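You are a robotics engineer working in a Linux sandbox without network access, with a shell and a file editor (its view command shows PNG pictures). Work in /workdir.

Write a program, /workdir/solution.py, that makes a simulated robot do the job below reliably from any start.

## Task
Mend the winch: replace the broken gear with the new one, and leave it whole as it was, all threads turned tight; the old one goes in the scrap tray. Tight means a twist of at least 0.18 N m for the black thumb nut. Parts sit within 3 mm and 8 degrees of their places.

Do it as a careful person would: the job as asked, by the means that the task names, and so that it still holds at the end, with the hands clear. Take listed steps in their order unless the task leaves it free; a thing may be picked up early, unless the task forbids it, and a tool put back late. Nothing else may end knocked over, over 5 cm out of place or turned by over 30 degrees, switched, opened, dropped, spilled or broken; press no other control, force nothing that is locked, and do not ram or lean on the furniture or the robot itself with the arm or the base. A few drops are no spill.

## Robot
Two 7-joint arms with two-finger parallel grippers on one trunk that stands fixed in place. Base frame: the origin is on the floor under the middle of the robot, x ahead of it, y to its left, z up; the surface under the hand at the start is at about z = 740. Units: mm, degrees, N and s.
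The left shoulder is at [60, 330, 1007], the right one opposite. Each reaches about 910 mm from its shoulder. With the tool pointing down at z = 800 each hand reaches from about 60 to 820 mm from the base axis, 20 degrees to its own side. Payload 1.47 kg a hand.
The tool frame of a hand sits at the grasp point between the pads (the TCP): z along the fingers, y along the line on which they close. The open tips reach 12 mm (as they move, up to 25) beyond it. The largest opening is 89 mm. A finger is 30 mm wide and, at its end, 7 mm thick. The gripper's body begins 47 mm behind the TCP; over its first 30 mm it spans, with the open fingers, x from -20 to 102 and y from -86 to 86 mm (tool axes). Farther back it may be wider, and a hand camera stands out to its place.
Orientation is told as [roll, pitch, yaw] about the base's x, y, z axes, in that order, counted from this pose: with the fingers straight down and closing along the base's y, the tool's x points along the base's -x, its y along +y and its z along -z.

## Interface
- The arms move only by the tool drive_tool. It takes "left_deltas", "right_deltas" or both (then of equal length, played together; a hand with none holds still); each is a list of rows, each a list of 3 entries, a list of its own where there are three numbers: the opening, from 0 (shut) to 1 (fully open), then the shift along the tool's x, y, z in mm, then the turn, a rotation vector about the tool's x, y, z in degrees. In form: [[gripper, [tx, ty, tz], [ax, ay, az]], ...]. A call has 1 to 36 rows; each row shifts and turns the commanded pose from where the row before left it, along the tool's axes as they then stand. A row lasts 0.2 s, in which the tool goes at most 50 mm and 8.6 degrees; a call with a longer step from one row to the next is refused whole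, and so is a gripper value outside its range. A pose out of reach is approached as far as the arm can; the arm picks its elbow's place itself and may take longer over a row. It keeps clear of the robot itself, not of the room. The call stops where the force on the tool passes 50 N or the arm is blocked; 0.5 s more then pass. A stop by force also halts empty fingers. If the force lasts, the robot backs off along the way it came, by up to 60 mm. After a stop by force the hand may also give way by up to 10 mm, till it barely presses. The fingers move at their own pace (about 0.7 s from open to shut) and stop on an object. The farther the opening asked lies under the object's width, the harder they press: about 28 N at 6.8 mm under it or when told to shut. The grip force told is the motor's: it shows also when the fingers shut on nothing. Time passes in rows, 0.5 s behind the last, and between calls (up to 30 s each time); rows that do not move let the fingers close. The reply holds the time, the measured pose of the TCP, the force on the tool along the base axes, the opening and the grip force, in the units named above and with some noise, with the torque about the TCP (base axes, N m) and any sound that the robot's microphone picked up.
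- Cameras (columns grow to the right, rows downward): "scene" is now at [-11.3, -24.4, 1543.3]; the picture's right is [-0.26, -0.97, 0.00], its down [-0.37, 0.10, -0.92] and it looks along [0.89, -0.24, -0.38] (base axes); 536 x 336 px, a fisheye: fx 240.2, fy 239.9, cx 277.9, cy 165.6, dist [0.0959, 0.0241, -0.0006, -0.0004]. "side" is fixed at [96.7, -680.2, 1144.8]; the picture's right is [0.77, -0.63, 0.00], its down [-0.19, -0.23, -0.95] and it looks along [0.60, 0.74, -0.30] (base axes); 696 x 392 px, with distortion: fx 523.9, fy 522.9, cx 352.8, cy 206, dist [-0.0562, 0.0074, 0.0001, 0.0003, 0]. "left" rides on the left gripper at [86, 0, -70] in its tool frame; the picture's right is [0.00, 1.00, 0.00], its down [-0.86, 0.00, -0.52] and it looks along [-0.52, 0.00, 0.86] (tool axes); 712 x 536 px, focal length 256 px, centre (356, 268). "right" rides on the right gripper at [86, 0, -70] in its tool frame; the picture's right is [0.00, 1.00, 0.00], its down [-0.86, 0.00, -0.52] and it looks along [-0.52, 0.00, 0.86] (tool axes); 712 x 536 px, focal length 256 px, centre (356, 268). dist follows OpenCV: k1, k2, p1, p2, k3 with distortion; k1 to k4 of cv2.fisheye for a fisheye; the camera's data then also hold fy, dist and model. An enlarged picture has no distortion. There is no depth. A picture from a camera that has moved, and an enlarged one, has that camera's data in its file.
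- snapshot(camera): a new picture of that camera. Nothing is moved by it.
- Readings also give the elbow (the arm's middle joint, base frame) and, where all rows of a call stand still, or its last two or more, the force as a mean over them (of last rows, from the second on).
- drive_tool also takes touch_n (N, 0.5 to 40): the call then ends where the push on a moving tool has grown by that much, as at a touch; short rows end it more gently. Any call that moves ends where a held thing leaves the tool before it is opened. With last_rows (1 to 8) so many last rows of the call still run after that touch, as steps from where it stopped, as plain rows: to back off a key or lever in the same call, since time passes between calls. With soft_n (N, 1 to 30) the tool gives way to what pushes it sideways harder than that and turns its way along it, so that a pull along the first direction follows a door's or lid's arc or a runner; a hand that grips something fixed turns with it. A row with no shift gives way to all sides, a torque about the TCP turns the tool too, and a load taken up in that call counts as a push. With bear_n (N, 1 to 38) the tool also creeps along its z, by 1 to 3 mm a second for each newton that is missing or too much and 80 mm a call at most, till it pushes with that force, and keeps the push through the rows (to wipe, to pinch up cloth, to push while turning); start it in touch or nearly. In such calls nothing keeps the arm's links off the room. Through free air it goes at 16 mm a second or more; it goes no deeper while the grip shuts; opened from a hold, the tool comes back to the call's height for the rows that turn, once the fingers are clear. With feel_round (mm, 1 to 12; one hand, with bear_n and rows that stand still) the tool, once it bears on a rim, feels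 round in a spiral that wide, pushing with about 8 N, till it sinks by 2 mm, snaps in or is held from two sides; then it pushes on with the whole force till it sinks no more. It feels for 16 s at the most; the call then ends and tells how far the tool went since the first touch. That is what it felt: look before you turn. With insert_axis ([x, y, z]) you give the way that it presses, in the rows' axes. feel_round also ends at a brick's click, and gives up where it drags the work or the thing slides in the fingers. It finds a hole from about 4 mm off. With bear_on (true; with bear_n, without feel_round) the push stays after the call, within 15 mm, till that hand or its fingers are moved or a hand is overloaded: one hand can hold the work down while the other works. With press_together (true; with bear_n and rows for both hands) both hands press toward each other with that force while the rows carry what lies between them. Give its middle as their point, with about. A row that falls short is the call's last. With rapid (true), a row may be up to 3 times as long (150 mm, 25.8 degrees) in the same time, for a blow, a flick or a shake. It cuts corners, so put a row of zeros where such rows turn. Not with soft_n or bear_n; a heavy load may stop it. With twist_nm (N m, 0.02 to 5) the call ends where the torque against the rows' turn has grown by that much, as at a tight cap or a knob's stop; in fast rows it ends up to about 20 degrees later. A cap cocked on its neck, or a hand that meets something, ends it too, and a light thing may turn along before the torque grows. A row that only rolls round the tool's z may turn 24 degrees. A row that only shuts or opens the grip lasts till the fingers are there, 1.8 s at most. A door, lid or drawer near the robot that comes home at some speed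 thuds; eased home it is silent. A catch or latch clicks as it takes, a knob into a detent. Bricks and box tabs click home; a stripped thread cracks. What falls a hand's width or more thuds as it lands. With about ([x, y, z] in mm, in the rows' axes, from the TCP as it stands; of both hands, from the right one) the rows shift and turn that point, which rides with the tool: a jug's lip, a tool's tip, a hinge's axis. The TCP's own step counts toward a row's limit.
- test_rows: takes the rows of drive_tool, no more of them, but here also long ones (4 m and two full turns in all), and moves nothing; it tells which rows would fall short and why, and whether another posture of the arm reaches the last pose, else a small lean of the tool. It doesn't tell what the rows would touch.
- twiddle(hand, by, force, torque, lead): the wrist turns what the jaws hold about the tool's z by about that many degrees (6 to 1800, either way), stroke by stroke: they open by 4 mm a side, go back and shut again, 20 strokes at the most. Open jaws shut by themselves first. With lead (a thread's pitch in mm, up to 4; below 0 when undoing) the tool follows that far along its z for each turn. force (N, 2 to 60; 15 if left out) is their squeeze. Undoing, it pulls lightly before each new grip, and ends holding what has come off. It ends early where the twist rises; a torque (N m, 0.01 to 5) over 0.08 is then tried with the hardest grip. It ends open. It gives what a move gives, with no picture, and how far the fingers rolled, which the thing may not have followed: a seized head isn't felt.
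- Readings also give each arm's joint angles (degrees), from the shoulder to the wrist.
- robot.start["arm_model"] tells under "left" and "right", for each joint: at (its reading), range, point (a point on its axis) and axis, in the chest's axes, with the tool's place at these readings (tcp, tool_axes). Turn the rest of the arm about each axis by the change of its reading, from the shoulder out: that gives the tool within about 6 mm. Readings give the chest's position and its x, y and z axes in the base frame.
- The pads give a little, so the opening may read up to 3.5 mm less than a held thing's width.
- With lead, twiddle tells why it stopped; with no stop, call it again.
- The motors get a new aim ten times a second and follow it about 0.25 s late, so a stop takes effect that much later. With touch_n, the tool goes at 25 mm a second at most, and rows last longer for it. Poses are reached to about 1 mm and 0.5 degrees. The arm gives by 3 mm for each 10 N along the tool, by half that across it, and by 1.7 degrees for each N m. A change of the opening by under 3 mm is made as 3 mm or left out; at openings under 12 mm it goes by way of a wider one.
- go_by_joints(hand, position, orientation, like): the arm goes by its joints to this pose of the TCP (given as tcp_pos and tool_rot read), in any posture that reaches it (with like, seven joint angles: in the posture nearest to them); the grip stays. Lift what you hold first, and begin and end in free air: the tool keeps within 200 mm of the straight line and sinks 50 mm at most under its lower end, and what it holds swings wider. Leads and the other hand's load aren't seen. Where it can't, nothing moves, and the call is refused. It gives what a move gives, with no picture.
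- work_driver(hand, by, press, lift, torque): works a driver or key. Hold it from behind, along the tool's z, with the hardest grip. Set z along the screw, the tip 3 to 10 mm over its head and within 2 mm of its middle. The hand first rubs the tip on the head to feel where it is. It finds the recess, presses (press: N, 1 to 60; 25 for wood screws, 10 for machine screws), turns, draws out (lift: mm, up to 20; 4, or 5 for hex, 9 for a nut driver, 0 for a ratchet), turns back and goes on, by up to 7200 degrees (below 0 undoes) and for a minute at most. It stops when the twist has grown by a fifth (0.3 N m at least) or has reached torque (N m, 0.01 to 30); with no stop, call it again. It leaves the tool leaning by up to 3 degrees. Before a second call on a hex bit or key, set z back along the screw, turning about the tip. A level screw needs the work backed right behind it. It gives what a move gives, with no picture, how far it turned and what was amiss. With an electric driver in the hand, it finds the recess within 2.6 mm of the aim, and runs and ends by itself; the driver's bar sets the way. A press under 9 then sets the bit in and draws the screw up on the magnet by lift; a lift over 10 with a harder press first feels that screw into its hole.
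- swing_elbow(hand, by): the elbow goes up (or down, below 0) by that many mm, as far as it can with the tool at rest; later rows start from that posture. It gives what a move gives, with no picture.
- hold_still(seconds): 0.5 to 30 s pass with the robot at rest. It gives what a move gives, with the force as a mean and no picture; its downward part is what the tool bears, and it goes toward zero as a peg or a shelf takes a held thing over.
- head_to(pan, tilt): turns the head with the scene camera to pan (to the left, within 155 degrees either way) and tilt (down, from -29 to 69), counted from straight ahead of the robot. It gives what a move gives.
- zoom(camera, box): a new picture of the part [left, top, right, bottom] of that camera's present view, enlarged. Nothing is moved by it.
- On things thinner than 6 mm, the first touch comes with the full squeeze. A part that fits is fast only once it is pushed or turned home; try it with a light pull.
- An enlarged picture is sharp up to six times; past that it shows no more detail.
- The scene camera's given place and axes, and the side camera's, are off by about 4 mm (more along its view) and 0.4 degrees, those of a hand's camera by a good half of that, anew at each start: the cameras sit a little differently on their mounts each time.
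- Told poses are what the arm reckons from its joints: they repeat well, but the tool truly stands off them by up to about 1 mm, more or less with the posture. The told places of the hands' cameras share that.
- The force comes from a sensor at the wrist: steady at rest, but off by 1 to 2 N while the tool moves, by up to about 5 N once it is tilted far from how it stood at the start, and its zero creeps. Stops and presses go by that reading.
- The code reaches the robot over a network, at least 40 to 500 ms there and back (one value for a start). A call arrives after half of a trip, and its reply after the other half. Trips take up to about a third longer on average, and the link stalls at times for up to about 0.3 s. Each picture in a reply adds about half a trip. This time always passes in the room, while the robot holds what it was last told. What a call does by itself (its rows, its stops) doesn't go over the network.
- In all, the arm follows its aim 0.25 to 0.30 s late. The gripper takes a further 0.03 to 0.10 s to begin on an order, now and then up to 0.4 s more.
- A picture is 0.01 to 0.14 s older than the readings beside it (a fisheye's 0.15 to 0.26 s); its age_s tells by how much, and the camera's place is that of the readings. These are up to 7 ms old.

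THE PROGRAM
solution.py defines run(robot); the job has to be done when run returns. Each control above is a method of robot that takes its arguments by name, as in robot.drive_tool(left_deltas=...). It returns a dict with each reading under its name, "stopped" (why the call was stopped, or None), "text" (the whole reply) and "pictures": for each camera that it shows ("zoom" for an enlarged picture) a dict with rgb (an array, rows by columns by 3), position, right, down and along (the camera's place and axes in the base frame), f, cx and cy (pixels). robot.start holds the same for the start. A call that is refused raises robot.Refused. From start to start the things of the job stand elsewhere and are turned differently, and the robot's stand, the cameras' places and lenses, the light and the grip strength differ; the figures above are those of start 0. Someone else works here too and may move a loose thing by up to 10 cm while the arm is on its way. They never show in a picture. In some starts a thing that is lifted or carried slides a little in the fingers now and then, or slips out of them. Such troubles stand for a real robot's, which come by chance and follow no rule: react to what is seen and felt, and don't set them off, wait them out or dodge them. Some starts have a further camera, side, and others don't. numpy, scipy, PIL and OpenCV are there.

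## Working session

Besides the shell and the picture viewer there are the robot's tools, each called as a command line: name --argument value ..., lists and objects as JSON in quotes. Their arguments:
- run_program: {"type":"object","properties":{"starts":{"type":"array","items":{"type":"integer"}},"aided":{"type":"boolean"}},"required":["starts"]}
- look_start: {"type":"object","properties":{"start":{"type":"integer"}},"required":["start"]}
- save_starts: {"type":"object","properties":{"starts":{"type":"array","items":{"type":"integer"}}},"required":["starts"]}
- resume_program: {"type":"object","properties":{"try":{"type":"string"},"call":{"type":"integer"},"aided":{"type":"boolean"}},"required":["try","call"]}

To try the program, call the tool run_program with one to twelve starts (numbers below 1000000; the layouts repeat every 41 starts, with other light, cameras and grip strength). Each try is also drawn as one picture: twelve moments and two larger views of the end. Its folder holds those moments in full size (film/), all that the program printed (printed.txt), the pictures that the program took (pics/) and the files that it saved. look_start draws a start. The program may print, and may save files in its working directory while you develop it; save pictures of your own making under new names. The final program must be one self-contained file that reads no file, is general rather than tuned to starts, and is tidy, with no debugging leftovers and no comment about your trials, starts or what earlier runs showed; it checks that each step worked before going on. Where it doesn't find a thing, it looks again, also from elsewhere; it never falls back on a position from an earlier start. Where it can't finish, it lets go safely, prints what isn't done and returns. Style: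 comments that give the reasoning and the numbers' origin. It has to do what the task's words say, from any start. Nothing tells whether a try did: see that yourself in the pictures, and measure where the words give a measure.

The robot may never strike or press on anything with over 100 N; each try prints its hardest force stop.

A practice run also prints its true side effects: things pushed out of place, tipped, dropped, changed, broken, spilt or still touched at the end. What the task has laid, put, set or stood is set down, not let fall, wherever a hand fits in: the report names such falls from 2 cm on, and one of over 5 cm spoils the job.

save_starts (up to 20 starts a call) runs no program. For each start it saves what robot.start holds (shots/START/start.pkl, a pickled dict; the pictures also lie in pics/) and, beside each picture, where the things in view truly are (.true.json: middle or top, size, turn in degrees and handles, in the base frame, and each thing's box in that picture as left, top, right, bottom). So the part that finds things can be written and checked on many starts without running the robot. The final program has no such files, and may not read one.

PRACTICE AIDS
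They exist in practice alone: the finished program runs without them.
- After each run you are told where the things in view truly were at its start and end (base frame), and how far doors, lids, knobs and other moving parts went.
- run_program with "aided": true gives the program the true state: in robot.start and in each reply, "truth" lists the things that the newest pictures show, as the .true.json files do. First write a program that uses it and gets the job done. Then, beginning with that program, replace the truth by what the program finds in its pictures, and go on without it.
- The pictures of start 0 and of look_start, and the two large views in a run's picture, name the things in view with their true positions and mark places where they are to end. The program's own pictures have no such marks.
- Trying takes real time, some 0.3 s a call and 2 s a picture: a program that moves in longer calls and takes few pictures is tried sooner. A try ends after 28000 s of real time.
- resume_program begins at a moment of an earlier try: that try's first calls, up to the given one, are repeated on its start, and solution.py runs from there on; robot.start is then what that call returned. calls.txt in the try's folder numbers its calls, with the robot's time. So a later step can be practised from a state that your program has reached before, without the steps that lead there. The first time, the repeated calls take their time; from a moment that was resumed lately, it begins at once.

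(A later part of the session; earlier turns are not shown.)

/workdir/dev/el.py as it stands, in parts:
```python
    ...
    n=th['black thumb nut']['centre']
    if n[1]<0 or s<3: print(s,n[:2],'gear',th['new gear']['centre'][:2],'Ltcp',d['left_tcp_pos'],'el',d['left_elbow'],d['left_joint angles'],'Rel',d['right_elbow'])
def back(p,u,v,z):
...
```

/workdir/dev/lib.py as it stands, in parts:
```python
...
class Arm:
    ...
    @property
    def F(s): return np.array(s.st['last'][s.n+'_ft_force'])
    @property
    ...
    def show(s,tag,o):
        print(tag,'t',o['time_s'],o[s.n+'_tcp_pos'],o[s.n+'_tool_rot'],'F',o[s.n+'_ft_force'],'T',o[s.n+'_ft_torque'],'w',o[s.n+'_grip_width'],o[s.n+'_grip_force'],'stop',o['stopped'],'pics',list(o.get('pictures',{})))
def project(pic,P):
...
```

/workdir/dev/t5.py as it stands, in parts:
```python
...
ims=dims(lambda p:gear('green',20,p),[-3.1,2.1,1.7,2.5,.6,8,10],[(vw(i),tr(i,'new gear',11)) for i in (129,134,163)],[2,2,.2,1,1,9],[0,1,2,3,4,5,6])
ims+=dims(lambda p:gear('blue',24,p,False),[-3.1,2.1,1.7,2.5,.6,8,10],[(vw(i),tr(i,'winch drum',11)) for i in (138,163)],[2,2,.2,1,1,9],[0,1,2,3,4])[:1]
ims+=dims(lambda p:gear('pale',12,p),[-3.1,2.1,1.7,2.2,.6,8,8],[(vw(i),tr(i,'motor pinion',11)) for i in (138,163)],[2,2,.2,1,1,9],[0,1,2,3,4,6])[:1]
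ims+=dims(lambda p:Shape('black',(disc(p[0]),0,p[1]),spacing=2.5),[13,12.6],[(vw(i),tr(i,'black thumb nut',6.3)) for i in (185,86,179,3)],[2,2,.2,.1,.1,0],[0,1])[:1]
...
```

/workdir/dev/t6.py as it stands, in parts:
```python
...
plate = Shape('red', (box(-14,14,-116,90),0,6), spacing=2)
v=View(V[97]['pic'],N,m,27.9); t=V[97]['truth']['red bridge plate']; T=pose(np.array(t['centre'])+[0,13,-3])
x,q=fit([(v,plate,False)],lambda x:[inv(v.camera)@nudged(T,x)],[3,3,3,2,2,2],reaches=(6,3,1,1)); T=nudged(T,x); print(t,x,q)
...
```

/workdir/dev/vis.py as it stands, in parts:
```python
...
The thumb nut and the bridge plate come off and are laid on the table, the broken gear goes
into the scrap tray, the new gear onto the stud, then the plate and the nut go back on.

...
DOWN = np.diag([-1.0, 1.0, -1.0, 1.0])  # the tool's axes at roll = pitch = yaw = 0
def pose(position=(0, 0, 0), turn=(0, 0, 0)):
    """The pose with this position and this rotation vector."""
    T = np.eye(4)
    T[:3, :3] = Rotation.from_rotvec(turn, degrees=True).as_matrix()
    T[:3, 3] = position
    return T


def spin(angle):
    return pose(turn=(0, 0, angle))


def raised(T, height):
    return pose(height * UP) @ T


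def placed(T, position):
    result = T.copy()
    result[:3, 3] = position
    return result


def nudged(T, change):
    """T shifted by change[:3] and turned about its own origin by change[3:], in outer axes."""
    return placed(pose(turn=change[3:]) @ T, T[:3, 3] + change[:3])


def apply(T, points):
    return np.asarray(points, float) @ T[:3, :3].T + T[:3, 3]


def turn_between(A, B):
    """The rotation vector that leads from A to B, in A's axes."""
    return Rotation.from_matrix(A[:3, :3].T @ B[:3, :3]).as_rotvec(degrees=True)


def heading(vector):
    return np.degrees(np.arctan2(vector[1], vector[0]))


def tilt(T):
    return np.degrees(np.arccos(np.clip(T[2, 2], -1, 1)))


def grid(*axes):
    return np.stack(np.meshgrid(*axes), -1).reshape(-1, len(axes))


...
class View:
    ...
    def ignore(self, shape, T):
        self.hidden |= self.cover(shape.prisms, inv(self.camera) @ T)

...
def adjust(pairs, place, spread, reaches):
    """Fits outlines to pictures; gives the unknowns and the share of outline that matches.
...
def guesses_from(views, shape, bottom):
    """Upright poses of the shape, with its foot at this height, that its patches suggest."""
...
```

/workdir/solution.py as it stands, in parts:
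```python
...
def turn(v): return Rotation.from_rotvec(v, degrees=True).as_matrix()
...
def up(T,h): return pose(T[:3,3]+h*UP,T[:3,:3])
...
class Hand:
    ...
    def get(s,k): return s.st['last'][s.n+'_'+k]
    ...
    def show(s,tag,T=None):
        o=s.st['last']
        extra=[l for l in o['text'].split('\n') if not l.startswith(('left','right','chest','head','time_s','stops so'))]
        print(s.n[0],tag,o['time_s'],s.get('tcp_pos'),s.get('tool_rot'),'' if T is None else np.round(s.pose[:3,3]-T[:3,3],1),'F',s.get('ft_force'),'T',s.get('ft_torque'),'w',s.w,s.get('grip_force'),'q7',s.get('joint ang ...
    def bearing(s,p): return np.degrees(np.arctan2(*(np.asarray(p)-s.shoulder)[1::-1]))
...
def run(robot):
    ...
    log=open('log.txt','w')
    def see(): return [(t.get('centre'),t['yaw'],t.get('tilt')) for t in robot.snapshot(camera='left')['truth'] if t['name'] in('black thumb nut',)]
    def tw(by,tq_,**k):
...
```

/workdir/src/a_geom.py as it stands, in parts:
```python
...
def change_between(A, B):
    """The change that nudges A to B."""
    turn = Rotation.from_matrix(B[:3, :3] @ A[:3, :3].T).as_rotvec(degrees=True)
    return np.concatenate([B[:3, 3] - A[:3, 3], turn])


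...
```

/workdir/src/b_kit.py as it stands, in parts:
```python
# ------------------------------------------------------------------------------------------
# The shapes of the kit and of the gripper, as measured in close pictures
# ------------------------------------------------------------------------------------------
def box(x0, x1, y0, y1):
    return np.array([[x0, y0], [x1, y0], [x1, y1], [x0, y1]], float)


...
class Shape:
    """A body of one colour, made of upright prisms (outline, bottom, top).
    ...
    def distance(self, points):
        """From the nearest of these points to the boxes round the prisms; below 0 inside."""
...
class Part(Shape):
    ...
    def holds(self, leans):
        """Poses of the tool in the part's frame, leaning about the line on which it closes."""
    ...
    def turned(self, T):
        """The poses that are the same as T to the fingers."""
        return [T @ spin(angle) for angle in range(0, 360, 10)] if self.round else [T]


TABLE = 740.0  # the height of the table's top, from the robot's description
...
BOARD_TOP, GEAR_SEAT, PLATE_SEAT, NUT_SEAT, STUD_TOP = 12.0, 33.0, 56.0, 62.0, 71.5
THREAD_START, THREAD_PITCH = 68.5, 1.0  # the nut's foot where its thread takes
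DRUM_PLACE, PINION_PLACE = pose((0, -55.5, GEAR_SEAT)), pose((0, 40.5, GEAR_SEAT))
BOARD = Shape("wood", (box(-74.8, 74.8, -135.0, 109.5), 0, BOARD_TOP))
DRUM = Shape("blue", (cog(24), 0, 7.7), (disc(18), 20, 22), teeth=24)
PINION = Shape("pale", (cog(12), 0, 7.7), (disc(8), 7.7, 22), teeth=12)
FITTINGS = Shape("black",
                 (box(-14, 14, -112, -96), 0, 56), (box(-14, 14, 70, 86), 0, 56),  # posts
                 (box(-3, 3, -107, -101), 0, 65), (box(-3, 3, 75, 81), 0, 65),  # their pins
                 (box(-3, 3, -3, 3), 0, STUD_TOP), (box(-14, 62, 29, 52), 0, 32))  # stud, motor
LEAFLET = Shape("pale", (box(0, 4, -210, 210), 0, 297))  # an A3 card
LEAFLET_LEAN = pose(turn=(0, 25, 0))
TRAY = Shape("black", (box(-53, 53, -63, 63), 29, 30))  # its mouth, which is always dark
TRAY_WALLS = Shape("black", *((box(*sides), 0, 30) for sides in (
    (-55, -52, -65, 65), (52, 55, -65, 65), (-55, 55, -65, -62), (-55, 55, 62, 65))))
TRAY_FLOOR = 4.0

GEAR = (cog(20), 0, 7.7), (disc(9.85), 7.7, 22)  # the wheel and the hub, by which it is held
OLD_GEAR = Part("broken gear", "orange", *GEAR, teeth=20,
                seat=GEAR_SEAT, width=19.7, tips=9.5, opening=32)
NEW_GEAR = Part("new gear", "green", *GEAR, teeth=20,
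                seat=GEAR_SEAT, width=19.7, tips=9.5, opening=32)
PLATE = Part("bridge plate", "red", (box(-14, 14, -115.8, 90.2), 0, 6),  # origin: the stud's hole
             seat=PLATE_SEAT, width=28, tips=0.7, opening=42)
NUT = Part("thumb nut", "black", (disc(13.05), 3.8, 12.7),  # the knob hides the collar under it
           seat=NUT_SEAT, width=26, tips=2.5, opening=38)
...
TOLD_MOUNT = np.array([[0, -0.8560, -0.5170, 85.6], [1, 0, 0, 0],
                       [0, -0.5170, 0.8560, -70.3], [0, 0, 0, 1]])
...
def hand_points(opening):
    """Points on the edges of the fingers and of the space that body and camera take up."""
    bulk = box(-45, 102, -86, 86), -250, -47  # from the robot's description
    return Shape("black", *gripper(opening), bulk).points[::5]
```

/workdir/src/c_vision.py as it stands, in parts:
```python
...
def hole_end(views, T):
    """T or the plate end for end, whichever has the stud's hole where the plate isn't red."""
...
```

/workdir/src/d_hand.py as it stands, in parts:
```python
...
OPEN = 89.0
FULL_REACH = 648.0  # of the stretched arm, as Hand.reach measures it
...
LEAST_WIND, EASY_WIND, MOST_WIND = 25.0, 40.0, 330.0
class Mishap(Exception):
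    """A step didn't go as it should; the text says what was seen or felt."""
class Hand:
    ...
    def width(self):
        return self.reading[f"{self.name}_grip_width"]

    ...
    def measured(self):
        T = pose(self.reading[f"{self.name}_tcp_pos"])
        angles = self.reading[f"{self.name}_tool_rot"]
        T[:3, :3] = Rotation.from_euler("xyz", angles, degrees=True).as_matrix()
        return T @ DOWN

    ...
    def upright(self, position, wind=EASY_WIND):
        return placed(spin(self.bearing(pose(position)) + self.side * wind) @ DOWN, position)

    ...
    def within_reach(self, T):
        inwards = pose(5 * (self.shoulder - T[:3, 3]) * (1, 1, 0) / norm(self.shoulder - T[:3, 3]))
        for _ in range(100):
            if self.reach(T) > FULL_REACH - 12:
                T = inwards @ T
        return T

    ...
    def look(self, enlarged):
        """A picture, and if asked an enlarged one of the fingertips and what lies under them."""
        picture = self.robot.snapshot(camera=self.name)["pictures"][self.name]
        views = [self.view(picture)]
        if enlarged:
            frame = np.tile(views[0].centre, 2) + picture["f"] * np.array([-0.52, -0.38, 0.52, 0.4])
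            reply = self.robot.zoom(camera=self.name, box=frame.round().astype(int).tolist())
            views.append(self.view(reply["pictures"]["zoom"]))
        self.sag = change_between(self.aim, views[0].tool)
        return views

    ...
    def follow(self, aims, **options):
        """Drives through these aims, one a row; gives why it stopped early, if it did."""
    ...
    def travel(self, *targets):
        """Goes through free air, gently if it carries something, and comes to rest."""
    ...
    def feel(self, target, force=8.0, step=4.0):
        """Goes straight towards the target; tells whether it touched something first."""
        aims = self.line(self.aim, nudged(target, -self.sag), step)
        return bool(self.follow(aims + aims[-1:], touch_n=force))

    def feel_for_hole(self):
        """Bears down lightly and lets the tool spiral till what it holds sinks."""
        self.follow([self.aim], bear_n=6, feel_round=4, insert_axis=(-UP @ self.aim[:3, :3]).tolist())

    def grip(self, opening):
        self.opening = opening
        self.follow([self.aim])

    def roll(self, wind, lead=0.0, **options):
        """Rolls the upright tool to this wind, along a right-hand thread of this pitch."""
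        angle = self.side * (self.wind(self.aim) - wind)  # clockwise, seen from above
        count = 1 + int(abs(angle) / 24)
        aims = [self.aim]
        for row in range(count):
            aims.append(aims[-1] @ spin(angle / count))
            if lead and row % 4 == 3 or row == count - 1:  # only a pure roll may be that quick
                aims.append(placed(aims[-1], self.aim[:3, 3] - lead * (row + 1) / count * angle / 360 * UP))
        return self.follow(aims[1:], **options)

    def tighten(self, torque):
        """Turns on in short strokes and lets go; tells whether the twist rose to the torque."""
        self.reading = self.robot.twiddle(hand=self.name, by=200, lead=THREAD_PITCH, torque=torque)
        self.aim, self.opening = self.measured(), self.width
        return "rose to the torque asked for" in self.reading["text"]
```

```bash
cd /workdir && python3 - <<'E'
p='src/d_hand.py'; s=open(p).read()
a=s.index('        count = 1 + int(abs(angle) / 24)'); b=s.index('    def tighten')
s=s[:a]+'''        half = 1 + int(abs(angle) / 48.1)
        aims = [self.aim @ spin(angle * row / half / 2) for row in range(2 * half + 1)]
        # Only a pure roll may be that quick, so the whole lead comes in one row, halfway.
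        later = [raised(T, -lead * angle / 360) for T in aims[half:]]
        return self.follow(aims[1:half + 1] + later, **options)

'''.replace('48.1','47.9')+s[b:]
s=s.replace("return bool(self.follow(aims + aims[-1:], touch_n=force))","return bool(self.follow(aims + 2 * aims[-1:], touch_n=force))")
open(p,'w').write(s)
p='src/b_kit.py'; s=open(p).read()
s=s.replace('''TRAY_WALLS = Shape("black", *((box(*sides), 0, 30) for sides in (
    (-55, -52, -65, 65), (52, 55, -65, 65), (-55, 55, -65, -62), (-55, 55, 62, 65))))
TRAY_FLOOR = 4.0
''','''TRAY_WALLS = Shape("black", *((box(*sides), 0, 30) for sides in (
    (-55, -52, -65, 65), (52, 55, -65, 65), (-55, 55, -65, -62), (-55, 55, 62, 65))))
TRAY_FLOOR = 4.0
''')
open(p,'w').write(s)
E
cat > src/e_bench.py <<'E'
# ------------------------------------------------------------------------------------------
# What stands where on the table, and how a hand gets at it
# ------------------------------------------------------------------------------------------

GOOD_SHARE = 0.55  # of an outline that has to match; wrong fits stay well under half
HIGH_CARRY, LOW_CARRY = STUD_TOP + 14, 42.0  # a carried foot clears the stud, or the tray's rim
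INFEASIBLE = 100.0


class Bench:
    def __init__(self):
        self.winch = None
        self.mesh = 0.0  # the turn at which a gear's teeth fall between its neighbours'
        self.where = {}  # the last known poses of the parts, the tray and the leaflet

    def seat(self, part):
        return raised(self.winch, part.seat)

    def on_stud(self, T):
        return norm((T - self.winch)[:2, 3]) < 2.5 and tilt(T) < 4

    def is_near(self, T):
        """Whether T is in the winch's part of the table; the next table has red and green things."""
        return norm((T - self.winch)[:2, 3]) < 520

    def obstacles(self, but=None):
        fixed = [(BOARD, self.winch), (FITTINGS, self.winch),
                 (DRUM, self.winch @ DRUM_PLACE), (PINION, self.winch @ PINION_PLACE)]
        return fixed + [(TRAY_WALLS if shape is TRAY else shape, T)
                        for shape, T in self.where.items() if shape is not but]

    def gaps(self, points, but=None):
        return np.array([shape.distance(apply(inv(T), points)) for shape, T in self.obstacles(but)])

    # Seeing

    def see_winch(self, views):
        """The arm's errors change with its posture, so the board is placed anew from each."""
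        share, T = fit(BOARD, self.winch, views[:1], (1, 1, 0.5, 0, 0, 0.3), (4, 2, 1))
        if share > GOOD_SHARE:
            self.winch = T

    def see_leaflet(self, views):
        """The leaflet stands behind the winch. It is in the way, and it shows the parts too."""
        guesses = [pose(self.winch[:3, 3] + (x, y, 0), (0, 0, yaw)) @ LEAFLET_LEAN
                   for x, y, yaw in grid((110, 190), (-130, 0, 130), (-10, 10))]
        share, T = best_fit(LEAFLET, guesses, views, (80, 120, 0, 0, 0, 15), (80, 60, 40, 20, 10, 5))
        if share > 0.4:
            self.where[LEAFLET] = T

    def mask(self, views):
        if LEAFLET in self.where:
            for view in views:
                view.ignore(LEAFLET, self.where[LEAFLET])
        return views

    def see_on_table(self, shape, views):
        """Seeks the shape on the free table, anywhere in the views; tells whether it is there."""
        guesses = guesses_from(views, shape, TABLE) + [self.where[shape]] * (shape in self.where)
        fits = [best_fit(shape, [T], views, (20, 20, 0, 0, 0, 20), (25, 12, 8, 5)) for T in guesses]
        for share, T in sorted(fits, key=first, reverse=True):
            free = BOARD.distance(apply(inv(self.winch) @ T, shape.points) * (1, 1, 0)) > 0
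            if share > GOOD_SHARE and free and self.is_near(T):
                self.where[shape] = T
                return True
        return False

    def see_again(self, part, views):
        """Places a part exactly, near its last known pose. What bears it fixes its height."""
        T, spread = self.where[part], (5, 5, 0, 0, 0, 10)
        if self.on_stud(T):
            T = placed(T, (*self.winch[:2, 3], T[2, 3]))
            spread = (0, 0, 3, 0, 0, 0) if part is NUT else (0.5, 0.5, 3, 0.5, 0.5, 5)
        share, T = best_fit(part, [T], views, spread)
        if share < GOOD_SHARE:
            raise Mishap(f"the {part.name} isn't where it was")
        self.where[part] = T

    def see_anywhere(self, part, views):
        """Seeks a part that may have fallen, in two views; tells whether it is there."""
        fits = []
        for level in (0, TRAY_FLOOR, BOARD_TOP, GEAR_SEAT, PLATE_SEAT, STUD_TOP):
            guesses = [T for T in guesses_from(views, part, TABLE + level) if self.is_near(T)]
            if level in (0, TRAY_FLOOR, BOARD_TOP):  # lying flat is likelier, so it gets a bonus
                share, T = best_fit(part, guesses, views, (10, 10, 0, 0, 0, 10), (12, 8, 4, 2, 1))
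                fits.append((share + 0.05, T))
            if level != TRAY_FLOOR:
                fits.append(best_fit(part, guesses, views, (10,) * 6, (16, 12, 8, 4, 2, 1)))
        share, T = best_fit(part, [self.seat(part), raised(self.winch, STUD_TOP - 3)], views,
                            (0, 0, 5, 0, 0, 5))
        share, T = max(fits + [(share + 0.05, T)], key=first)
        if share > GOOD_SHARE:
            self.where[part] = hole_end(views, T) if part is PLATE else T
        return share > GOOD_SHARE

    def see_mesh(self, views):
        """A neighbour that turns by a tooth lets the gear turn back by one; both have a vote."""
        vote = 0j
        for wheel, place, gap_side in ((DRUM, DRUM_PLACE, 90), (PINION, PINION_PLACE, -90)):
            share, T = best_fit(wheel, [self.winch @ place], views, (0.3, 0.3, 0.3, 0, 0, 8), (3, 2, 1))
            teeth = (turn_between(self.winch, T)[2] - gap_side) * wheel.teeth / 360
            vote += share * np.exp(-2j * np.pi * teeth)
        self.mesh = np.angle(vote, deg=True) / NEW_GEAR.teeth

    # Planning

    def free_spot(self, part):
        """A pose on the table in front of the winch, near it but with 70 mm of room all round."""
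        def cost(T):
            room = self.gaps(apply(T, part.points[::5]), but=part).min()
            return norm((T - self.winch)[:2, 3]) + 5 * max(0, 70 - room)

        spots = grid((-180, -230, -280), range(-160, 161, 40), (0,))
        return min((placed(self.winch, (*self.winch[:2, 3], TABLE) + spot) for spot in spots), key=cost)

    def goals(self, part, place):
        if place == "table":
            return part.turned(self.free_spot(part))
        if place == "tray":
            return part.turned(raised(self.where[TRAY], TRAY_FLOOR))
        if part is NUT:
            return part.turned(raised(self.winch, THREAD_START))
        turns = self.mesh + 360 / part.teeth * np.arange(part.teeth) if part.teeth else [0]
        return [self.seat(part) @ spin(turn) for turn in turns]

    def is_at(self, part, place):
        T = self.where[part]
        if place == "table":
            room = BOARD.distance(apply(inv(self.winch) @ T, part.points))
            return room > 20 and abs(T[2, 3] - TABLE) < 2 and tilt(T) < 3
        if place == "tray":
            return (np.abs(apply(inv(self.where[TRAY]) @ T, part.middle)) < (40, 50, 30)).all()
        off = change_between(self.goals(part, place)[0], T)
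        return self.on_stud(T) and off[2] < 2 and (part.round or abs(off[5]) < 2)

    def lifted(self, part, T):
        """The part's pose T, raised to the height at which it is carried there."""
        middle = apply(inv(self.winch) @ T, [part.middle]) * (1, 1, 0)
        carry = HIGH_CARRY if BOARD.distance(middle) < part.size[1] / 2 + 30 else LOW_CARRY
        foot = min(T[2, 3], apply(T, part.points)[:, 2].min())
        return raised(T, max(0, TABLE + carry - foot))

    def way(self, A, B):
        """Long moves go along a lane in front of the board, clear of leaflet and gears."""
        if self.winch is None or norm((A - B)[:2, 3]) < 60:
            return [B]
        lane = self.winch[0, 3] - 115, np.inf, np.inf
        return [placed(T, np.minimum(T[:3, 3], lane)) for T in (A, B)] + [B]

    def cost(self, hand, part, T, hold):
        """How awkward it is to hold the part at T: stretched, wound up, leaning or cramped."""
        tool = T @ hold
        wind, reach = hand.wind(tool), hand.reach(tool)
        if reach > FULL_REACH or not LEAST_WIND < wind < MOST_WIND:
            return np.inf
        reach = max(reach, hand.reach(self.lifted(part, T) @ hold))
        points = apply(tool, hand_points(part.opening))
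        gaps = np.append(self.gaps(points, but=part), points[:, 2].min() - TABLE)
        return (reach / 200 + max(0, reach - 625) / 4 + 30 * max(0, reach - FULL_REACH)
                + abs(wind - EASY_WIND) / 60 + tilt(tool @ DOWN) / 6
                + np.maximum(0, 12 - gaps).sum() / 3 + 50 * max(0, 0.5 - gaps.min()))

    def easiest(self, hand, part, poses, hold):
        return min(((self.cost(hand, part, T, hold), T) for T in poses), key=first)

    def plan(self, hands, part, place):
        """The easiest (hand, the tool's pose at the part) for taking it to the place, or None."""
        starts, goals = part.turned(self.where[part]), self.goals(part, place)
        leans = (0, 6, -6, 12, -12, 18, 24, -24) if part.round else (0, 8, -8)
        if part is NUT and (place == "winch" or self.on_stud(starts[0])):
            leans = (0,)  # it is turned by rolling the tool
        plans = []
        for hand in hands:
            for hold in part.holds(leans):
                cost, start = self.easiest(hand, part, starts, hold)
                if cost < INFEASIBLE:
                    cost += self.easiest(hand, part, goals, hold)[0]
                    cost += abs(hold[1, 3] - part.middle[1]) / 10  # it hangs best by its middle
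                    plans.append((cost, hand, start @ hold))
        cost, *plan = min(plans, key=first, default=(np.inf,))
        return plan if cost < INFEASIBLE else None

    def lookout(self, hand, point, wind):
        """A pose from which the hand's camera sees this point of the table, clear of everything."""
        T = hand.within_reach(hand.upright((point[0], point[1], TABLE + 160), wind))
        while self.gaps(apply(T, hand_points(OPEN))).min() < 35:
            T = pose((-20, 0, 0)) @ T
        return T


E
cat > src/f_job.py <<'E'
# ------------------------------------------------------------------------------------------
# The job
# ------------------------------------------------------------------------------------------

ATTEMPTS = 8  # at one step
HOVER = 80.0  # an open hand looks at a part from this far over its grip
STROKE = 280.0, EASY_WIND  # the winds between which the nut is turned; the left hand's clockwise
STROKE_LEAD = THREAD_PITCH * (STROKE[0] - STROKE[1]) / 360


class DeadEnd(Exception):
    """Trying again won't help."""


class Job:
    def __init__(self, robot):
        self.robot, self.bench = robot, Bench()
        self.hands = [Hand(robot, "left"), Hand(robot, "right")]
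        self.hand = self.hands[0]  # the one at work
        self.parked = set()

    # Getting about

    def park(self, hand):
        if hand not in self.parked:
            hand.travel(*self.bench.way(hand.tool, hand.upright((340, 330 * hand.side, 1030))))
            self.parked.add(hand)

    def go(self, hand, target):
        """Takes a hand that is clear of the work to the target, with the other out of the way."""
        for other in self.hands:
            if other is not hand:
                self.park(other)
        self.hand = hand
        self.parked.discard(hand)
        hand.travel(*self.bench.way(hand.tool, target))

    def withdraw(self, hand):
        """Straight up till the open fingers are off the part, then on to where the camera sees it."""
        hand.feel(raised(hand.tool, 25), force=20)
        hand.travel(hand.within_reach(raised(hand.tool, HOVER - 25)))

    def look(self, enlarged=True):
        views = self.bench.mask(self.hand.look(enlarged))
        if norm((self.hand.tool - self.bench.winch)[:2, 3]) < 100:
            self.bench.see_winch(views)
        return views

    # Finding things

    def overviews(self):
        """Pictures of the whole table: those of the start, then others from high up."""
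        for hand in self.hands:
            yield hand.view(self.robot.start["pictures"][hand.name])
        for hand in self.hands:
            for x, y in ((520, 60), (480, 330), (360, 120)):
                self.go(hand, hand.upright((x, y * hand.side, 1070)))
                yield hand.look(enlarged=False)[0]

    def calibrate(self, hand):
        """Finds how the camera truly sits on the hand, from the winch seen at three winds.

        An error of the mount turns with the wrist while the winch stays, which tells them apart.
        """
        bench, views = self.bench, []
        for wind in (EASY_WIND, 95, 150):
            self.go(hand, bench.lookout(hand, apply(bench.winch, BOARD.middle) - (30, 0, 0), wind))
            views += hand.look(enlarged=False)
        pairs = [(view, shape) for view in views for shape in (BOARD, PLATE)]

        def place(x):
            mount, winch = nudged(TOLD_MOUNT, x[:6]), nudged(bench.winch, x[6:])
            return [inv(view.tool @ mount) @ raised(winch, PLATE_SEAT * (shape is PLATE))
                    for view, shape in pairs]

        # The mount's spread is the one that the robot's description gives.
        x, share = adjust(pairs, place, (3, 3, 3, 0.3, 0.3, 0.3, 10, 10, 0, 0, 0, 3), (15, 8, 4, 2, 1, 1))
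        if share > GOOD_SHARE:
            hand.mount, winch = nudged(TOLD_MOUNT, x[:6]), nudged(bench.winch, x[6:])
            bench.winch = raised(hole_end(views, raised(winch, PLATE_SEAT)), -PLATE_SEAT)
        return share > GOOD_SHARE

    def survey(self):
        bench = self.bench
        for view in self.overviews():
            guesses = [raised(T, -PLATE_SEAT) for T in guesses_from([view], PLATE, TABLE + PLATE_SEAT)]
            share, winch = best_fit(BOARD, guesses, [view], (30, 30, 0, 0, 0, 10), (30, 15, 8, 4, 2))
            if share > 0.45:  # less than later on, since the camera isn't calibrated yet
                bench.winch = winch
                if all(self.calibrate(hand) for hand in self.hands):
                    break
        else:
            raise DeadEnd("the winch wasn't found")
        views = [hand.view(self.robot.start["pictures"][hand.name]) for hand in self.hands]
        bench.see_leaflet(views)
        bench.mask(views)
        bench.where.update({part: bench.seat(part) for part in (OLD_GEAR, PLATE, NUT)})
        for shape in (TRAY, NEW_GEAR):
            if not bench.see_on_table(shape, views):
                self.search(shape, bench.winch[:3, 3])

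    def search(self, shape, point):
        """Looks for the tray or a part, first round the point, then all over the table."""
        bench = self.bench
        others = bench.winch[:3, 3] + grid((-220, -40, 120), (-340, -170, 0, 170, 340), (0,))
        for point in [point, *sorted(others, key=lambda other: norm((other - point)[:2]))]:
            hand = min(self.hands, key=lambda hand: norm(point - hand.shoulder) - 60 * (hand is self.hand))
            views = []
            for wind in (EASY_WIND, 110):
                self.go(hand, bench.lookout(hand, point, wind))
                views += self.look(enlarged=False)
            if (bench.see_on_table if shape is TRAY else bench.see_anywhere)(shape, views):
                return
        raise DeadEnd(f"the {'scrap tray' if shape is TRAY else shape.name} wasn't found")

    def see_tray(self, views):
        if not self.bench.see_on_table(TRAY, views[:1]):
            raise Mishap("the scrap tray isn't where it was")

    # Taking a part

    def approach(self, hand, part, grasp):
        """Brings the open fingers round the part, and makes sure that it is still there."""
        bench = self.bench
        hold = inv(bench.where[part]) @ grasp

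        def aim_anew():
            bench.see_again(part, self.look())
            T = bench.where[part]
            # A round part is gripped at the planned wind, however its teeth are found to stand.
            return (T @ spin(turn_between(T @ hold, grasp) @ hold[2, :3]) if part.round else T) @ hold

        hand.grip(part.opening)
        self.go(hand, hand.within_reach(raised(grasp, HOVER)))
        grasp = aim_anew()
        hand.travel(raised(grasp, 25))
        if hand.feel(grasp):
            raise Mishap(f"the fingers met something on their way to the {part.name}")
        grasp = aim_anew()
        if norm((grasp - hand.tool)[:3, 3]) > 3 or hand.feel(grasp):
            raise Mishap(f"the {part.name} isn't between the fingers")

    def close(self, hand, part):
        hand.grip(0)
        if not -4 < hand.width - part.width < 2:  # the pads give by up to 3.5 mm
            raise Mishap(f"the fingers closed to {hand.width:.0f} mm, not on the {part.name}")

    def carry(self, hand, place):
        """Lifts the held part and takes it over the place."""
        bench, part, start = self.bench, hand.held, hand.tool
        if hand.feel(bench.lifted(part, start @ inv(hand.hold)) @ hand.hold, force=12):
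            hand.feel(start)
            hand.held = None
            raise Mishap(f"the {part.name} doesn't come away")
        goal = bench.easiest(hand, part, bench.goals(part, place), hand.hold)[1]
        self.go(hand, bench.lifted(part, goal) @ hand.hold)

    # Putting it somewhere

    def line_up(self, hand, place):
        """Looks at the part in the fingers, where it may have slid, and at the place.

        Gives the part's pose at the place that takes the least turn.
        """
        bench, part, views = self.bench, hand.held, self.look()
        # Between black fingers so little of the nut's outline shows that only its height is told.
        spread = (0.3, 0.3, 3, 0, 0, 0) if part is NUT else (3,) * 6
        share, T = best_fit(part, [hand.tool @ inv(hand.hold)], views, spread)
        if share > 0.4:
            hand.hold = inv(T) @ hand.tool
        elif place != "table":
            raise Mishap(f"the {part.name} can't be made out in the fingers")
        if place == "tray":
            self.see_tray(views)
        elif place == "winch" and part.teeth:
            bench.see_mesh(views)
        goal = min(bench.goals(part, place), key=lambda T: norm(turn_between(hand.tool, T @ hand.hold)))
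        if place != "table" and bench.cost(hand, part, goal, hand.hold) > INFEASIBLE:
            raise Mishap(f"the {part.name} sits askew in the fingers")
        return goal

    def lower(self, hand, goal):
        """Lowers the held part till it touches; gives how far it then is over the goal."""
        height = (goal @ hand.hold)[2, 3]
        hand.feel(raised(hand.tool, height - 4 - hand.tool[2, 3]), force=4, step=2.5)
        return hand.measured()[2, 3] - height

    def release(self, hand, goal):
        part, hand.held = hand.held, None
        self.bench.where[part] = goal
        hand.grip(part.opening)
        self.withdraw(hand)

    def set_down(self, hand, place):
        self.carry(hand, place)
        goal = self.line_up(hand, place)
        self.go(hand, self.bench.lifted(hand.held, goal) @ hand.hold)
        touched = hand.feel(raised(goal, 10) @ hand.hold, force=4)
        if (touched or self.lower(hand, goal) > 6) and place == "tray":
            raise Mishap(f"the {hand.held.name} touched before it was in the tray")
        self.release(hand, goal)

    def put_on(self, hand):
        """Slips the held part over the stud, down to its seat; the nut, into its thread."""
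        part = hand.held
        for _ in range(3):
            self.carry(hand, "winch")
            # Both corrections are made on the way down, so that no joint has to reverse.
            for height in (STUD_TOP + 6, STUD_TOP + 2):
                goal = self.line_up(hand, "winch")
                hand.feel(raised(goal, TABLE + height - goal[2, 3]) @ hand.hold, force=4)
            if self.sink(hand, goal) and (part is not NUT or self.start_thread(hand)):
                self.release(hand, goal)
                return
        raise Mishap(f"the {part.name} doesn't go onto the stud")

    def sink(self, hand, goal):
        """Lowers the held part to the goal, and works it past whatever stops it early."""
        part, seated = hand.held, 2.0
        # Teeth stop a gear 8 mm over its seat, the pins stop the plate 9 mm over it. Whatever
        # stops a part higher up is the top of the stud or the ledge on its shaft.
        on_shaft = seated if part is NUT else 12.0
        gap = self.lower(hand, goal)
        for _ in range(2):
            if gap > on_shaft:
                hand.feel_for_hole()
                gap = self.lower(hand, goal)
        play = 2.5 if part.teeth else 0.4  # the turn that teeth or pins allow for
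        for steps in (1, -2, 3, -4, 5, -6):
            if seated < gap <= on_shaft:
                hand.feel(raised(hand.tool, 1), force=12)
                hand.feel(self.bench.winch @ spin(steps * play) @ inv(self.bench.winch) @ hand.tool)
                gap = self.lower(hand, goal)
        return gap <= seated

    # The nut

    def comes_away(self, hand):
        """Pulls lightly at what the fingers hold, and goes back if it is fast."""
        start = hand.tool
        if not hand.feel(raised(start, 5), force=3, step=1):
            return True
        hand.travel(start)
        return False

    def unscrew(self, hand):
        end, begin = STROKE[::hand.side]
        to_go = TABLE + THREAD_START - self.bench.where[NUT][2, 3]
        while to_go > -3:
            hand.grip(NUT.opening)
            hand.roll(begin)
            self.close(hand, NUT)
            hand.roll(end, THREAD_PITCH)
            to_go -= STROKE_LEAD
            if to_go < 1.5 and self.comes_away(hand):
                return
        raise Mishap("the thumb nut hasn't come off")

    def start_thread(self, hand):
        """Turns the nut back, then in under a light push; tells whether its thread has taken."""
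        begin, end = STROKE[::hand.side]
        hand.roll(begin)
        hand.travel(raised(hand.tool, -1))
        hand.roll(end, THREAD_PITCH)
        return not self.comes_away(hand)

    def screw_tight(self):
        bench = self.bench
        if not bench.on_stud(bench.where[NUT]):
            self.bring(NUT, "winch")
        hand, grasp = self.plan(NUT, "winch")
        self.approach(hand, NUT, grasp)
        begin, end = STROKE[::hand.side]
        to_go = bench.where[NUT][2, 3] - TABLE - NUT_SEAT
        stopped = False
        while to_go > -1.5 and not stopped:
            hand.roll(begin)
            self.close(hand, NUT)
            stopped = hand.roll(end, THREAD_PITCH, twist_nm=0.12)
            hand.grip(NUT.opening)
            to_go -= STROKE_LEAD
        hand.roll(np.mean(STROKE))
        # 0.18 N m is asked for. The pads slip at about 0.45, and sooner if the grip is weak.
        tight = hand.tighten(0.3) or hand.tighten(0.24)
        hand.grip(NUT.opening)
        self.withdraw(hand)
        bench.where[NUT] = bench.seat(NUT)
        views = self.look()
        for part in (NUT, PLATE):
            bench.see_again(part, views)
            if abs(bench.where[part][2, 3] - bench.seat(part)[2, 3]) > 2:
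                raise Mishap(f"the {part.name} isn't down on its seat")
        if not tight:
            raise Mishap("the thumb nut isn't tight yet")

    # The steps

    def plan(self, part, place):
        plan = self.bench.plan(self.hands, part, place)
        if plan is None:
            raise DeadEnd(f"no hand can get at the {part.name}")
        return plan

    def move(self, part, place):
        """Takes the part to the place, and looks at it there."""
        bench = self.bench
        # A part that lies awkwardly goes to the free table first, where any grip will do.
        plan = bench.plan(self.hands, part, place)
        if plan is None:
            plan, place = self.plan(part, "table"), "table"
        hand, grasp = plan
        self.approach(hand, part, grasp)
        hand.hold = inv(bench.where[part]) @ hand.tool
        if part is NUT and bench.on_stud(bench.where[NUT]):
            self.unscrew(hand)
        else:
            self.close(hand, part)
        hand.held = part
        if place == "winch":
            self.put_on(hand)
        else:
            self.set_down(hand, place)
        views = self.look()
        if place == "tray":
            self.see_tray(views)
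        bench.see_again(part, views)

    def let_go(self):
        """Lays down what the working hand still holds, and takes it clear of the work."""
        hand = self.hand
        if hand.held:
            self.set_down(hand, "table")
        else:
            hand.grip(max(hand.opening, hand.width + 10, 30) if hand.opening < 30 else hand.opening)
            self.withdraw(hand)

    def persist(self, part, attempt):
        """Makes attempts till one says that it is done. After a mishap the part is sought anew."""
        lost = False
        for _ in range(ATTEMPTS):
            try:
                if lost:
                    self.let_go()
                    self.search(part, self.hand.tool[:3, 3])
                    if part is OLD_GEAR:
                        self.search(TRAY, self.bench.where[TRAY][:3, 3])
                    lost = False
                if attempt():
                    return
            except Mishap as mishap:
                print(f"Trying again: {mishap}.")
                lost = True
        raise DeadEnd(f"{ATTEMPTS} attempts with the {part.name} have failed")

    def bring(self, part, place):
        def attempt():
            if not self.bench.is_at(part, place):
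                self.move(part, place)
            return self.bench.is_at(part, place)

        self.persist(part, attempt)

    def steps(self):
        return [("find the winch, the new gear and the scrap tray", self.survey),
                ("take the thumb nut off", lambda: self.bring(NUT, "table")),
                ("take the bridge plate off", lambda: self.bring(PLATE, "table")),
                ("put the broken gear in the scrap tray", lambda: self.bring(OLD_GEAR, "tray")),
                ("fit the new gear", lambda: self.bring(NEW_GEAR, "winch")),
                ("put the bridge plate back", lambda: self.bring(PLATE, "winch")),
                ("put the thumb nut back", lambda: self.bring(NUT, "winch")),
                ("turn the thumb nut tight", lambda: self.persist(NUT, lambda: self.screw_tight() or True)),
                ("take the hands clear", lambda: self.park(self.hand))]


def run(robot):
    job = Job(robot)
    to_do = job.steps()
    try:
        while to_do:
            to_do[0][1]()
            print(f"Done: {to_do.pop(0)[0]}.")
    except (DeadEnd, Mishap, robot.Refused) as trouble:
        print(f"Giving up: {trouble}. Not done: {'; '.join(name for name, _ in to_do)}.")
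        try:
            job.let_go()
            job.park(job.hand)
        except (Mishap, robot.Refused) as trouble:
            print(f"The hand isn't clear of the work: {trouble}.")
E
cat > dev/proxy.py <<'E'


# ======================= DEV ONLY =======================
import time as _time, pickle as _pickle, traceback as _tb, sys as _sys
np.set_printoptions(precision=2, suppress=True, linewidth=220)
_log = None; _truth = {}; _t = [0.0]; _ncall = [0]
def LOG(*a):
    print('%6.1f' % _t[0], *a, file=_log); _log.flush()
def _p(T):
    return 'None' if T is None else '%s yaw %.1f tilt %.1f' % (T[:3, 3], heading(T[:3, 0]), tilt(T))
class _Proxy:
    def __init__(s, r): s._r = r; s.start = r.start; s.Refused = r.Refused
    def __getattr__(s, name):
        def call(**k):
            o = getattr(s._r, name)(**k); _ncall[0] += 1
            _t[0] = o.get('time_s', _t[0])
            for t in o.get('truth', []): _truth[t['name']] = t
            o.pop('truth', None)
            if name in ('snapshot', 'zoom'):
                LOG('   #%d' % _ncall[0], name, k.get('camera')); return o
            h = k.get('hand') or ('left' if 'left_deltas' in k else 'right')
            opts = {a: (np.round(b, 2).tolist() if isinstance(b, list) else b) for a, b in k.items() if 'deltas' not in a and a != 'hand'}
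            extra = [l[:110].replace("the force on the tool changed by as much as was asked", 'TOUCH') for l in o['text'].split('\n') if not l.startswith(('left', 'right', 'chest', 'head', 'time_s', 'stops so'))]
            LOG('   #%d' % _ncall[0], h[0], name[:5], len(k.get(h + '_deltas', [])), opts or '', o[h + '_tcp_pos'], o[h + '_tool_rot'], 'F', o[h + '_ft_force'], 'Tz', o[h + '_ft_torque'][2], 'w', o[h + '_grip_width'], 'q7', o[h + '_joint angles'][6], 'el', np.round(o[h + '_elbow']).astype(int).tolist(), extra or '')
            return o
        return call
_NAMES = {NUT: 'black thumb nut', PLATE: 'red bridge plate', OLD_GEAR: 'broken gear', NEW_GEAR: 'new gear', TRAY: 'scrap tray', DRUM: 'winch drum', PINION: 'motor pinion', BOARD: 'board', LEAFLET: 'leaflet'}
def _tr(shape):
    t = _truth.get(_NAMES.get(shape)); return '' if t is None else 'TRUE %s yaw %s tilt %s z %s' % (t.get('centre'), t['yaw'], t.get('tilt'), t.get('foot_top_z'))
_best_fit, _fit, _depth = best_fit, fit, [0]
def best_fit(shape, guesses, views, spread, reaches=(8, 4, 2, 1)):
    _depth[0] += 1; r = _best_fit(shape, guesses, views, spread, reaches); _depth[0] -= 1
    if _sys._getframe(1).f_code.co_name != 'see_on_table' or r[0] > 0.45:
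        LOG('  FIT', _sys._getframe(1).f_code.co_name, _NAMES[shape], 'n', len(guesses), 'share %.2f' % r[0], _p(r[1]), '' if len(guesses) != 1 else 'moved %s' % change_between(guesses[0], r[1]), _tr(shape))
    return r
def fit(shape, guess, views, spread, reaches=(8, 4, 2, 1)):
    r = _fit(shape, guess, views, spread, reaches)
    if not _depth[0]: LOG('  FIT', _NAMES[shape], 'share %.2f' % r[0], _p(r[1]))
    return r
def _trace(cls, name):
    f = getattr(cls, name)
    def g(self, *a, **k):
        show = lambda x: getattr(x, 'name', None) or (_p(x) if isinstance(x, np.ndarray) and x.shape == (4, 4) else _NAMES.get(x) if isinstance(x, Shape) else x if isinstance(x, (str, float, int, bool, np.floating, np.bool_, np.ndarray)) else [show(y) for y in x] if isinstance(x, (list, tuple)) and len(x) < 4 else '.')
        LOG('>', name, *map(show, a)); t0 = _time.process_time()
        try: r = f(self, *a, **k)
        except Exception as e:
            if not getattr(e, '_seen', 0): LOG('!!!', name, repr(e)); e._seen = 1
            raise
        if r is not None: LOG('<', name, show(r), 'cpu %.1f' % (_time.process_time() - t0))
        if name == 'calibrate': LOG('   mount', change_between(TOLD_MOUNT, a[0].mount), 'winch', _p(self.bench.winch))
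        if name == 'see_mesh': LOG('   mesh %.2f' % self.mesh)
        return r
    setattr(cls, name, g)
for _n in 'calibrate search approach carry line_up lower release set_down put_on sink comes_away unscrew start_thread screw_tight move let_go park'.split():
    if hasattr(Job, _n): _trace(Job, _n)
for _n in 'plan see_anywhere see_mesh see_on_table'.split(): _trace(Bench, _n)
_run = run
def run(robot):
    global _log
    _log = open('log.txt', 'w')
    for t in robot.start.get('truth', []): _truth[t['name']] = t
    try: _run(_Proxy(robot))
    except Exception:
        _tb.print_exc(file=_log); _tb.print_exc(file=_sys.stdout)
    LOG('END'); print('robot time', _t[0]); _log.close()
E
cat > dev/build.sh <<'E'
#!/bin/bash
# build.sh [final|dev] [extra file]
cd /workdir
cat src/*.py > dev/vis.py
if [ "$1" = final ]; then cp dev/vis.py solution.py; else cat dev/vis.py dev/proxy.py $2 > solution.py; fi
python3 -c "import ast;ast.parse(open('solution.py').read())" && wc -l solution.py
E
chmod +x dev/build.sh; dev/build.sh dev
cd dev && cat > t11.py <<'E'
from helpers import *
import time
class R: pass
for s in (0,2,5,9,13,17,18,23):
    st,th=start(s); r=R(); r.start=st
    job=Job(r); b=job.bench
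    S=np.array(th['black thumb nut']['centre'])*[1,1,0]+[0,0,740]; b.winch=pose(S)
    vs=[h.view(st['pictures'][h.name]) for h in job.hands]
    t0=time.time(); b.see_leaflet(vs); b.mask(vs); b.where.update({p:b.seat(p) for p in(OLD_GEAR,PLATE,NUT)})
    print(s,S,b.see_on_table(TRAY,vs),b.see_on_table(NEW_GEAR,vs),b.where[NEW_GEAR][:2,3]-S[:2],round(time.time()-t0,1),[round(h.wind(h.aim)) for h in job.hands])
    for part,place in((NUT,'table'),(PLATE,'table'),(OLD_GEAR,'tray'),(NEW_GEAR,'winch'),(PLATE,'winch'),(NUT,'winch')):
        t0=time.time(); h,g=b.plan(job.hands,part,place); hold=inv(b.where[part])@g
        c,goal=b.easiest(h,part,b.goals(part,place),hold); T=goal@hold
        print('  ',part.name,h.name,'lean %.0f'%tilt(g@DOWN),'wind %.0f %.0f'%(h.wind(g),h.wind(T)),'reach %.0f %.0f'%(h.reach(g),h.reach(T)),'cost %.1f %.1f'%(b.cost(h,part,b.where[part],hold),c),g[:3,3]-S,goal[:3,3]-S,round(time.time()-t0,1))
        b.where[part]=goal
E
python3 t11.py
```

```text
1214 solution.pyTraceback (most recent call last):
  File "/workdir/dev/t11.py", line 10, in <module>
    print(s,S,b.see_on_table(TRAY,vs),b.see_on_table(NEW_GEAR,vs),b.where[NEW_GEAR][:2,3]-S[:2],round(time.time()-t0,1),[round(h.wind(h.aim)) for h in job.hands])
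              ~~~~~~~~~~~~~~^^^^^^^^^
  File "/workdir/dev/vis.py", line 630, in see_on_table
    guesses = guesses_from(views, shape, TABLE) + [self.where[shape]] * (shape in self.where)
                                                   ~~~~~~~~~~^^^^^^^
KeyError: <vis.Shape object at 0x7f2dbd9c8050>
```

```bash
cd /workdir && python3 - <<'E'
p='src/e_bench.py'; s=open(p).read()
s=s.replace('''        guesses = guesses_from(views, shape, TABLE) + [self.where[shape]] * (shape in self.where)
''','''        guesses = guesses_from(views, shape, TABLE)
        guesses += [self.where[shape]] if shape in self.where else []
''')
open(p,'w').write(s)
E
dev/build.sh dev; wc -l src/*; cd dev; python3 t11.py
```

```text
1215 solution.py
   84 src/a_geom.py
  146 src/b_kit.py
  196 src/c_vision.py
  145 src/d_hand.py
  191 src/e_bench.py
  388 src/f_job.py
 1150 total
0 [646.   0. 740.] True True [ 19.6 306.2] 0.6 [22, 23]
   thumb nut left lean 0 wind 29 39 reach 601 447 cost 6.1 5.2 [ 0.   0.  89.6] [-180.    0.    0.] 0.2
   bridge plate right lean 0 wind 118 136 reach 594 365 cost 4.9 6.8 [  0.  -12.8  81.7] [-280.    0.    0.] 0.2
   broken gear right lean 0 wind 119 44 reach 598 493 cost 6.8 2.5 [ 0.   0.  67.7] [ -19.  -289.6    4. ] 0.8
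   new gear left lean 0 wind 37 113 reach 530 598 cost 3.4 7.8 [ 19.6 306.2  34.7] [ 0.  0. 33.] 0.4
   bridge plate right lean 0 wind 136 118 reach 365 594 cost 6.8 6.0 [-280.   -12.8   25.7] [ 0.  0. 56.] 0.1
   thumb nut left lean 0 wind 39 39 reach 447 601 cost 5.2 3.8 [-180.     0.    27.6] [ 0.   0.  68.5] 0.2
2 [596. 100. 740.] True True [-113.3   15.1] 0.7 [19, 38]
   thumb nut left lean 0 wind 113 45 reach 512 423 cost 5.8 5.1 [ 0.   0.  89.6] [-180. -120.    0.] 0.2
   bridge plate left lean 0 wind 114 118 reach 516 271 cost 4.4 6.1 [  0.  -12.8  81.7] [-230.   80.    0.] 0.2
   broken gear right lean 0 wind 129 44 reach 613 457 cost 7.0 2.4 [ 0.   0.  67.7] [ -22.4 -290.7    4. ] 0.9
   new gear left lean 0 wind 37 113 reach 398 510 cost 2.8 6.2 [-113.3   15.1   34.7] [ 0.  0. 33.] 0.8
   bridge plate left lean 0 wind 118 114 reach 271 516 cost 6.1 4.4 [-230.    67.2   25.7] [ 0.  0. 56.] 0.1
   thumb nut left lean 0 wind 45 43 reach 423 513 cost 5.1 3.4 [-180.  -120.    27.6] [ 0.   0.  68.5] 0.2
5 [696.  50. 740.] True True [-42.5 195.9] 0.6 [23, 24]
   thumb nut left lean 0 wind 114 42 reach 623 459 cost 6.6 5.2 [ 0.   0.  89.6] [-180.    0.    0.] 0.1
   bridge plate left lean 0 wind 115 129 reach 627 385 cost 6.4 6.8 [  0.  -12.8  81.7] [-280.    0.    0.] 0.1
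   broken gear right lean 12 wind 31 39 reach 619 502 cost 11.2 4.5 [-5.2  0.  70.3] [ -21.9 -288.7    4. ] 0.5
   new gear left lean 0 wind 36 116 reach 524 621 cost 3.4 7.6 [-42.5 195.9  34.7] [ 0.  0. 33.] 0.4
   bridge plate left lean 0 wind 129 115 reach 385 627 cost 6.8 7.1 [-280.   -12.8   25.7] [ 0.  0. 56.] 0.1
   thumb nut left lean 0 wind 42 44 reach 459 624 cost 5.2 4.2 [-180.     0.    27.6] [ 0.   0.  68.5] 0.1Traceback (most recent call last):
  File "/workdir/dev/t11.py", line 10, in <module>
    print(s,S,b.see_on_table(TRAY,vs),b.see_on_table(NEW_GEAR,vs),b.where[NEW_GEAR][:2,3]-S[:2],round(time.time()-t0,1),[round(h.wind(h.aim)) for h in job.hands])
                                                                  ~~~~~~~^^^^^^^^^^
KeyError: <vis.Part object at 0x7f8ed2e25d10>
```

```bash
cd /workdir && python3 - <<'E'
p='src/e_bench.py'; s=open(p).read()
s=s.replace('''        spots = grid((-180, -230, -280), range(-160, 161, 40), (0,))
''','''        sideways = range(-160, 161, 40) if part is PLATE else (-190, -150, 150, 190)
        spots = grid((-180, -230, -280), sideways, (0,))  # the middle is left to the plate
''')
s=s.replace("+ abs(wind - EASY_WIND) / 60 + tilt","+ max((EASY_WIND - wind) / 10, (wind - EASY_WIND) / 60) + tilt")
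open(p,'w').write(s)
E
dev/build.sh dev
```

```text
1216 solution.py
```

run_program --starts '[0]' --aided true

```text
start 0: the program ran to its end; ended at 416 s after 230 calls; force stops 0; side effects: pressed on wallx+ with the arm or base; picture: runs/011_start0/film.png
truly, at the start (base frame, mm): motor pinion middle [646.0, 41.0, 784.0], turned -90.0 degrees; winch drum middle [646.0, -55.0, 784.0], turned -90.0 degrees; new gear middle [663.0, 308.0, 751.0], turned 4.0 degrees; red bridge plate middle [646.0, -13.0, 799.0], turned -90.0 degrees; black thumb nut middle [646.0, 0.0, 808.0], turned -90.0 degrees; broken gear middle [648.0, 0.0, 784.0], turned -90.0 degrees; scrap top [626.0, -290.0, 744.0], turned -90.0 degrees; scrap tray middle [626.0, -290.0, 755.0], turned -90.0 degrees
truly, at the end (base frame, mm): motor pinion middle [646.0, 41.0, 784.0], turned -85.0 degrees; winch drum middle [646.0, -56.0, 784.0], turned -89.0 degrees; new gear middle [646.0, 0.0, 784.0], turned 158.0 degrees; red bridge plate middle [647.0, -12.0, 799.0], turned -90.0 degrees; black thumb nut middle [466.0, -149.0, 746.0], turned 138.0 degrees; broken gear middle [629.0, -289.0, 755.0], turned -37.0 degrees; scrap top [626.0, -290.0, 744.0], turned -90.0 degrees; scrap tray middle [626.0, -290.0, 755.0], turned -90.0 degrees
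Done: find the winch, the new gear and the scrap tray.
Done: take the thumb nut off.
Done: take the bridge plate off.
Done: put the broken gear in the scrap tray.
Trying again: the new gear has left the fingers.
Done: fit the new gear.
Done: put the bridge plate back.
Trying again: the left arm was stopped: stopped in row 16 (left hand): the arm was blocked (upper arm on something outside); the commanded pose is now the measured one.
Trying again: the left arm was stopped: stopped in row 7 (left hand): the arm was blocked (upper arm on something outside); the commanded pose is now the measured one.
Giving up: no hand can get at the thumb nut. Not done: put the thumb nut back; turn the thumb nut tight; take the hands clear.
The hand isn't clear of the work: the left arm was stopped: stopped in row 5 (left hand): the arm was blocked (upper arm on something outside); the commanded pose is now the measured one.
robot time 416.0
```

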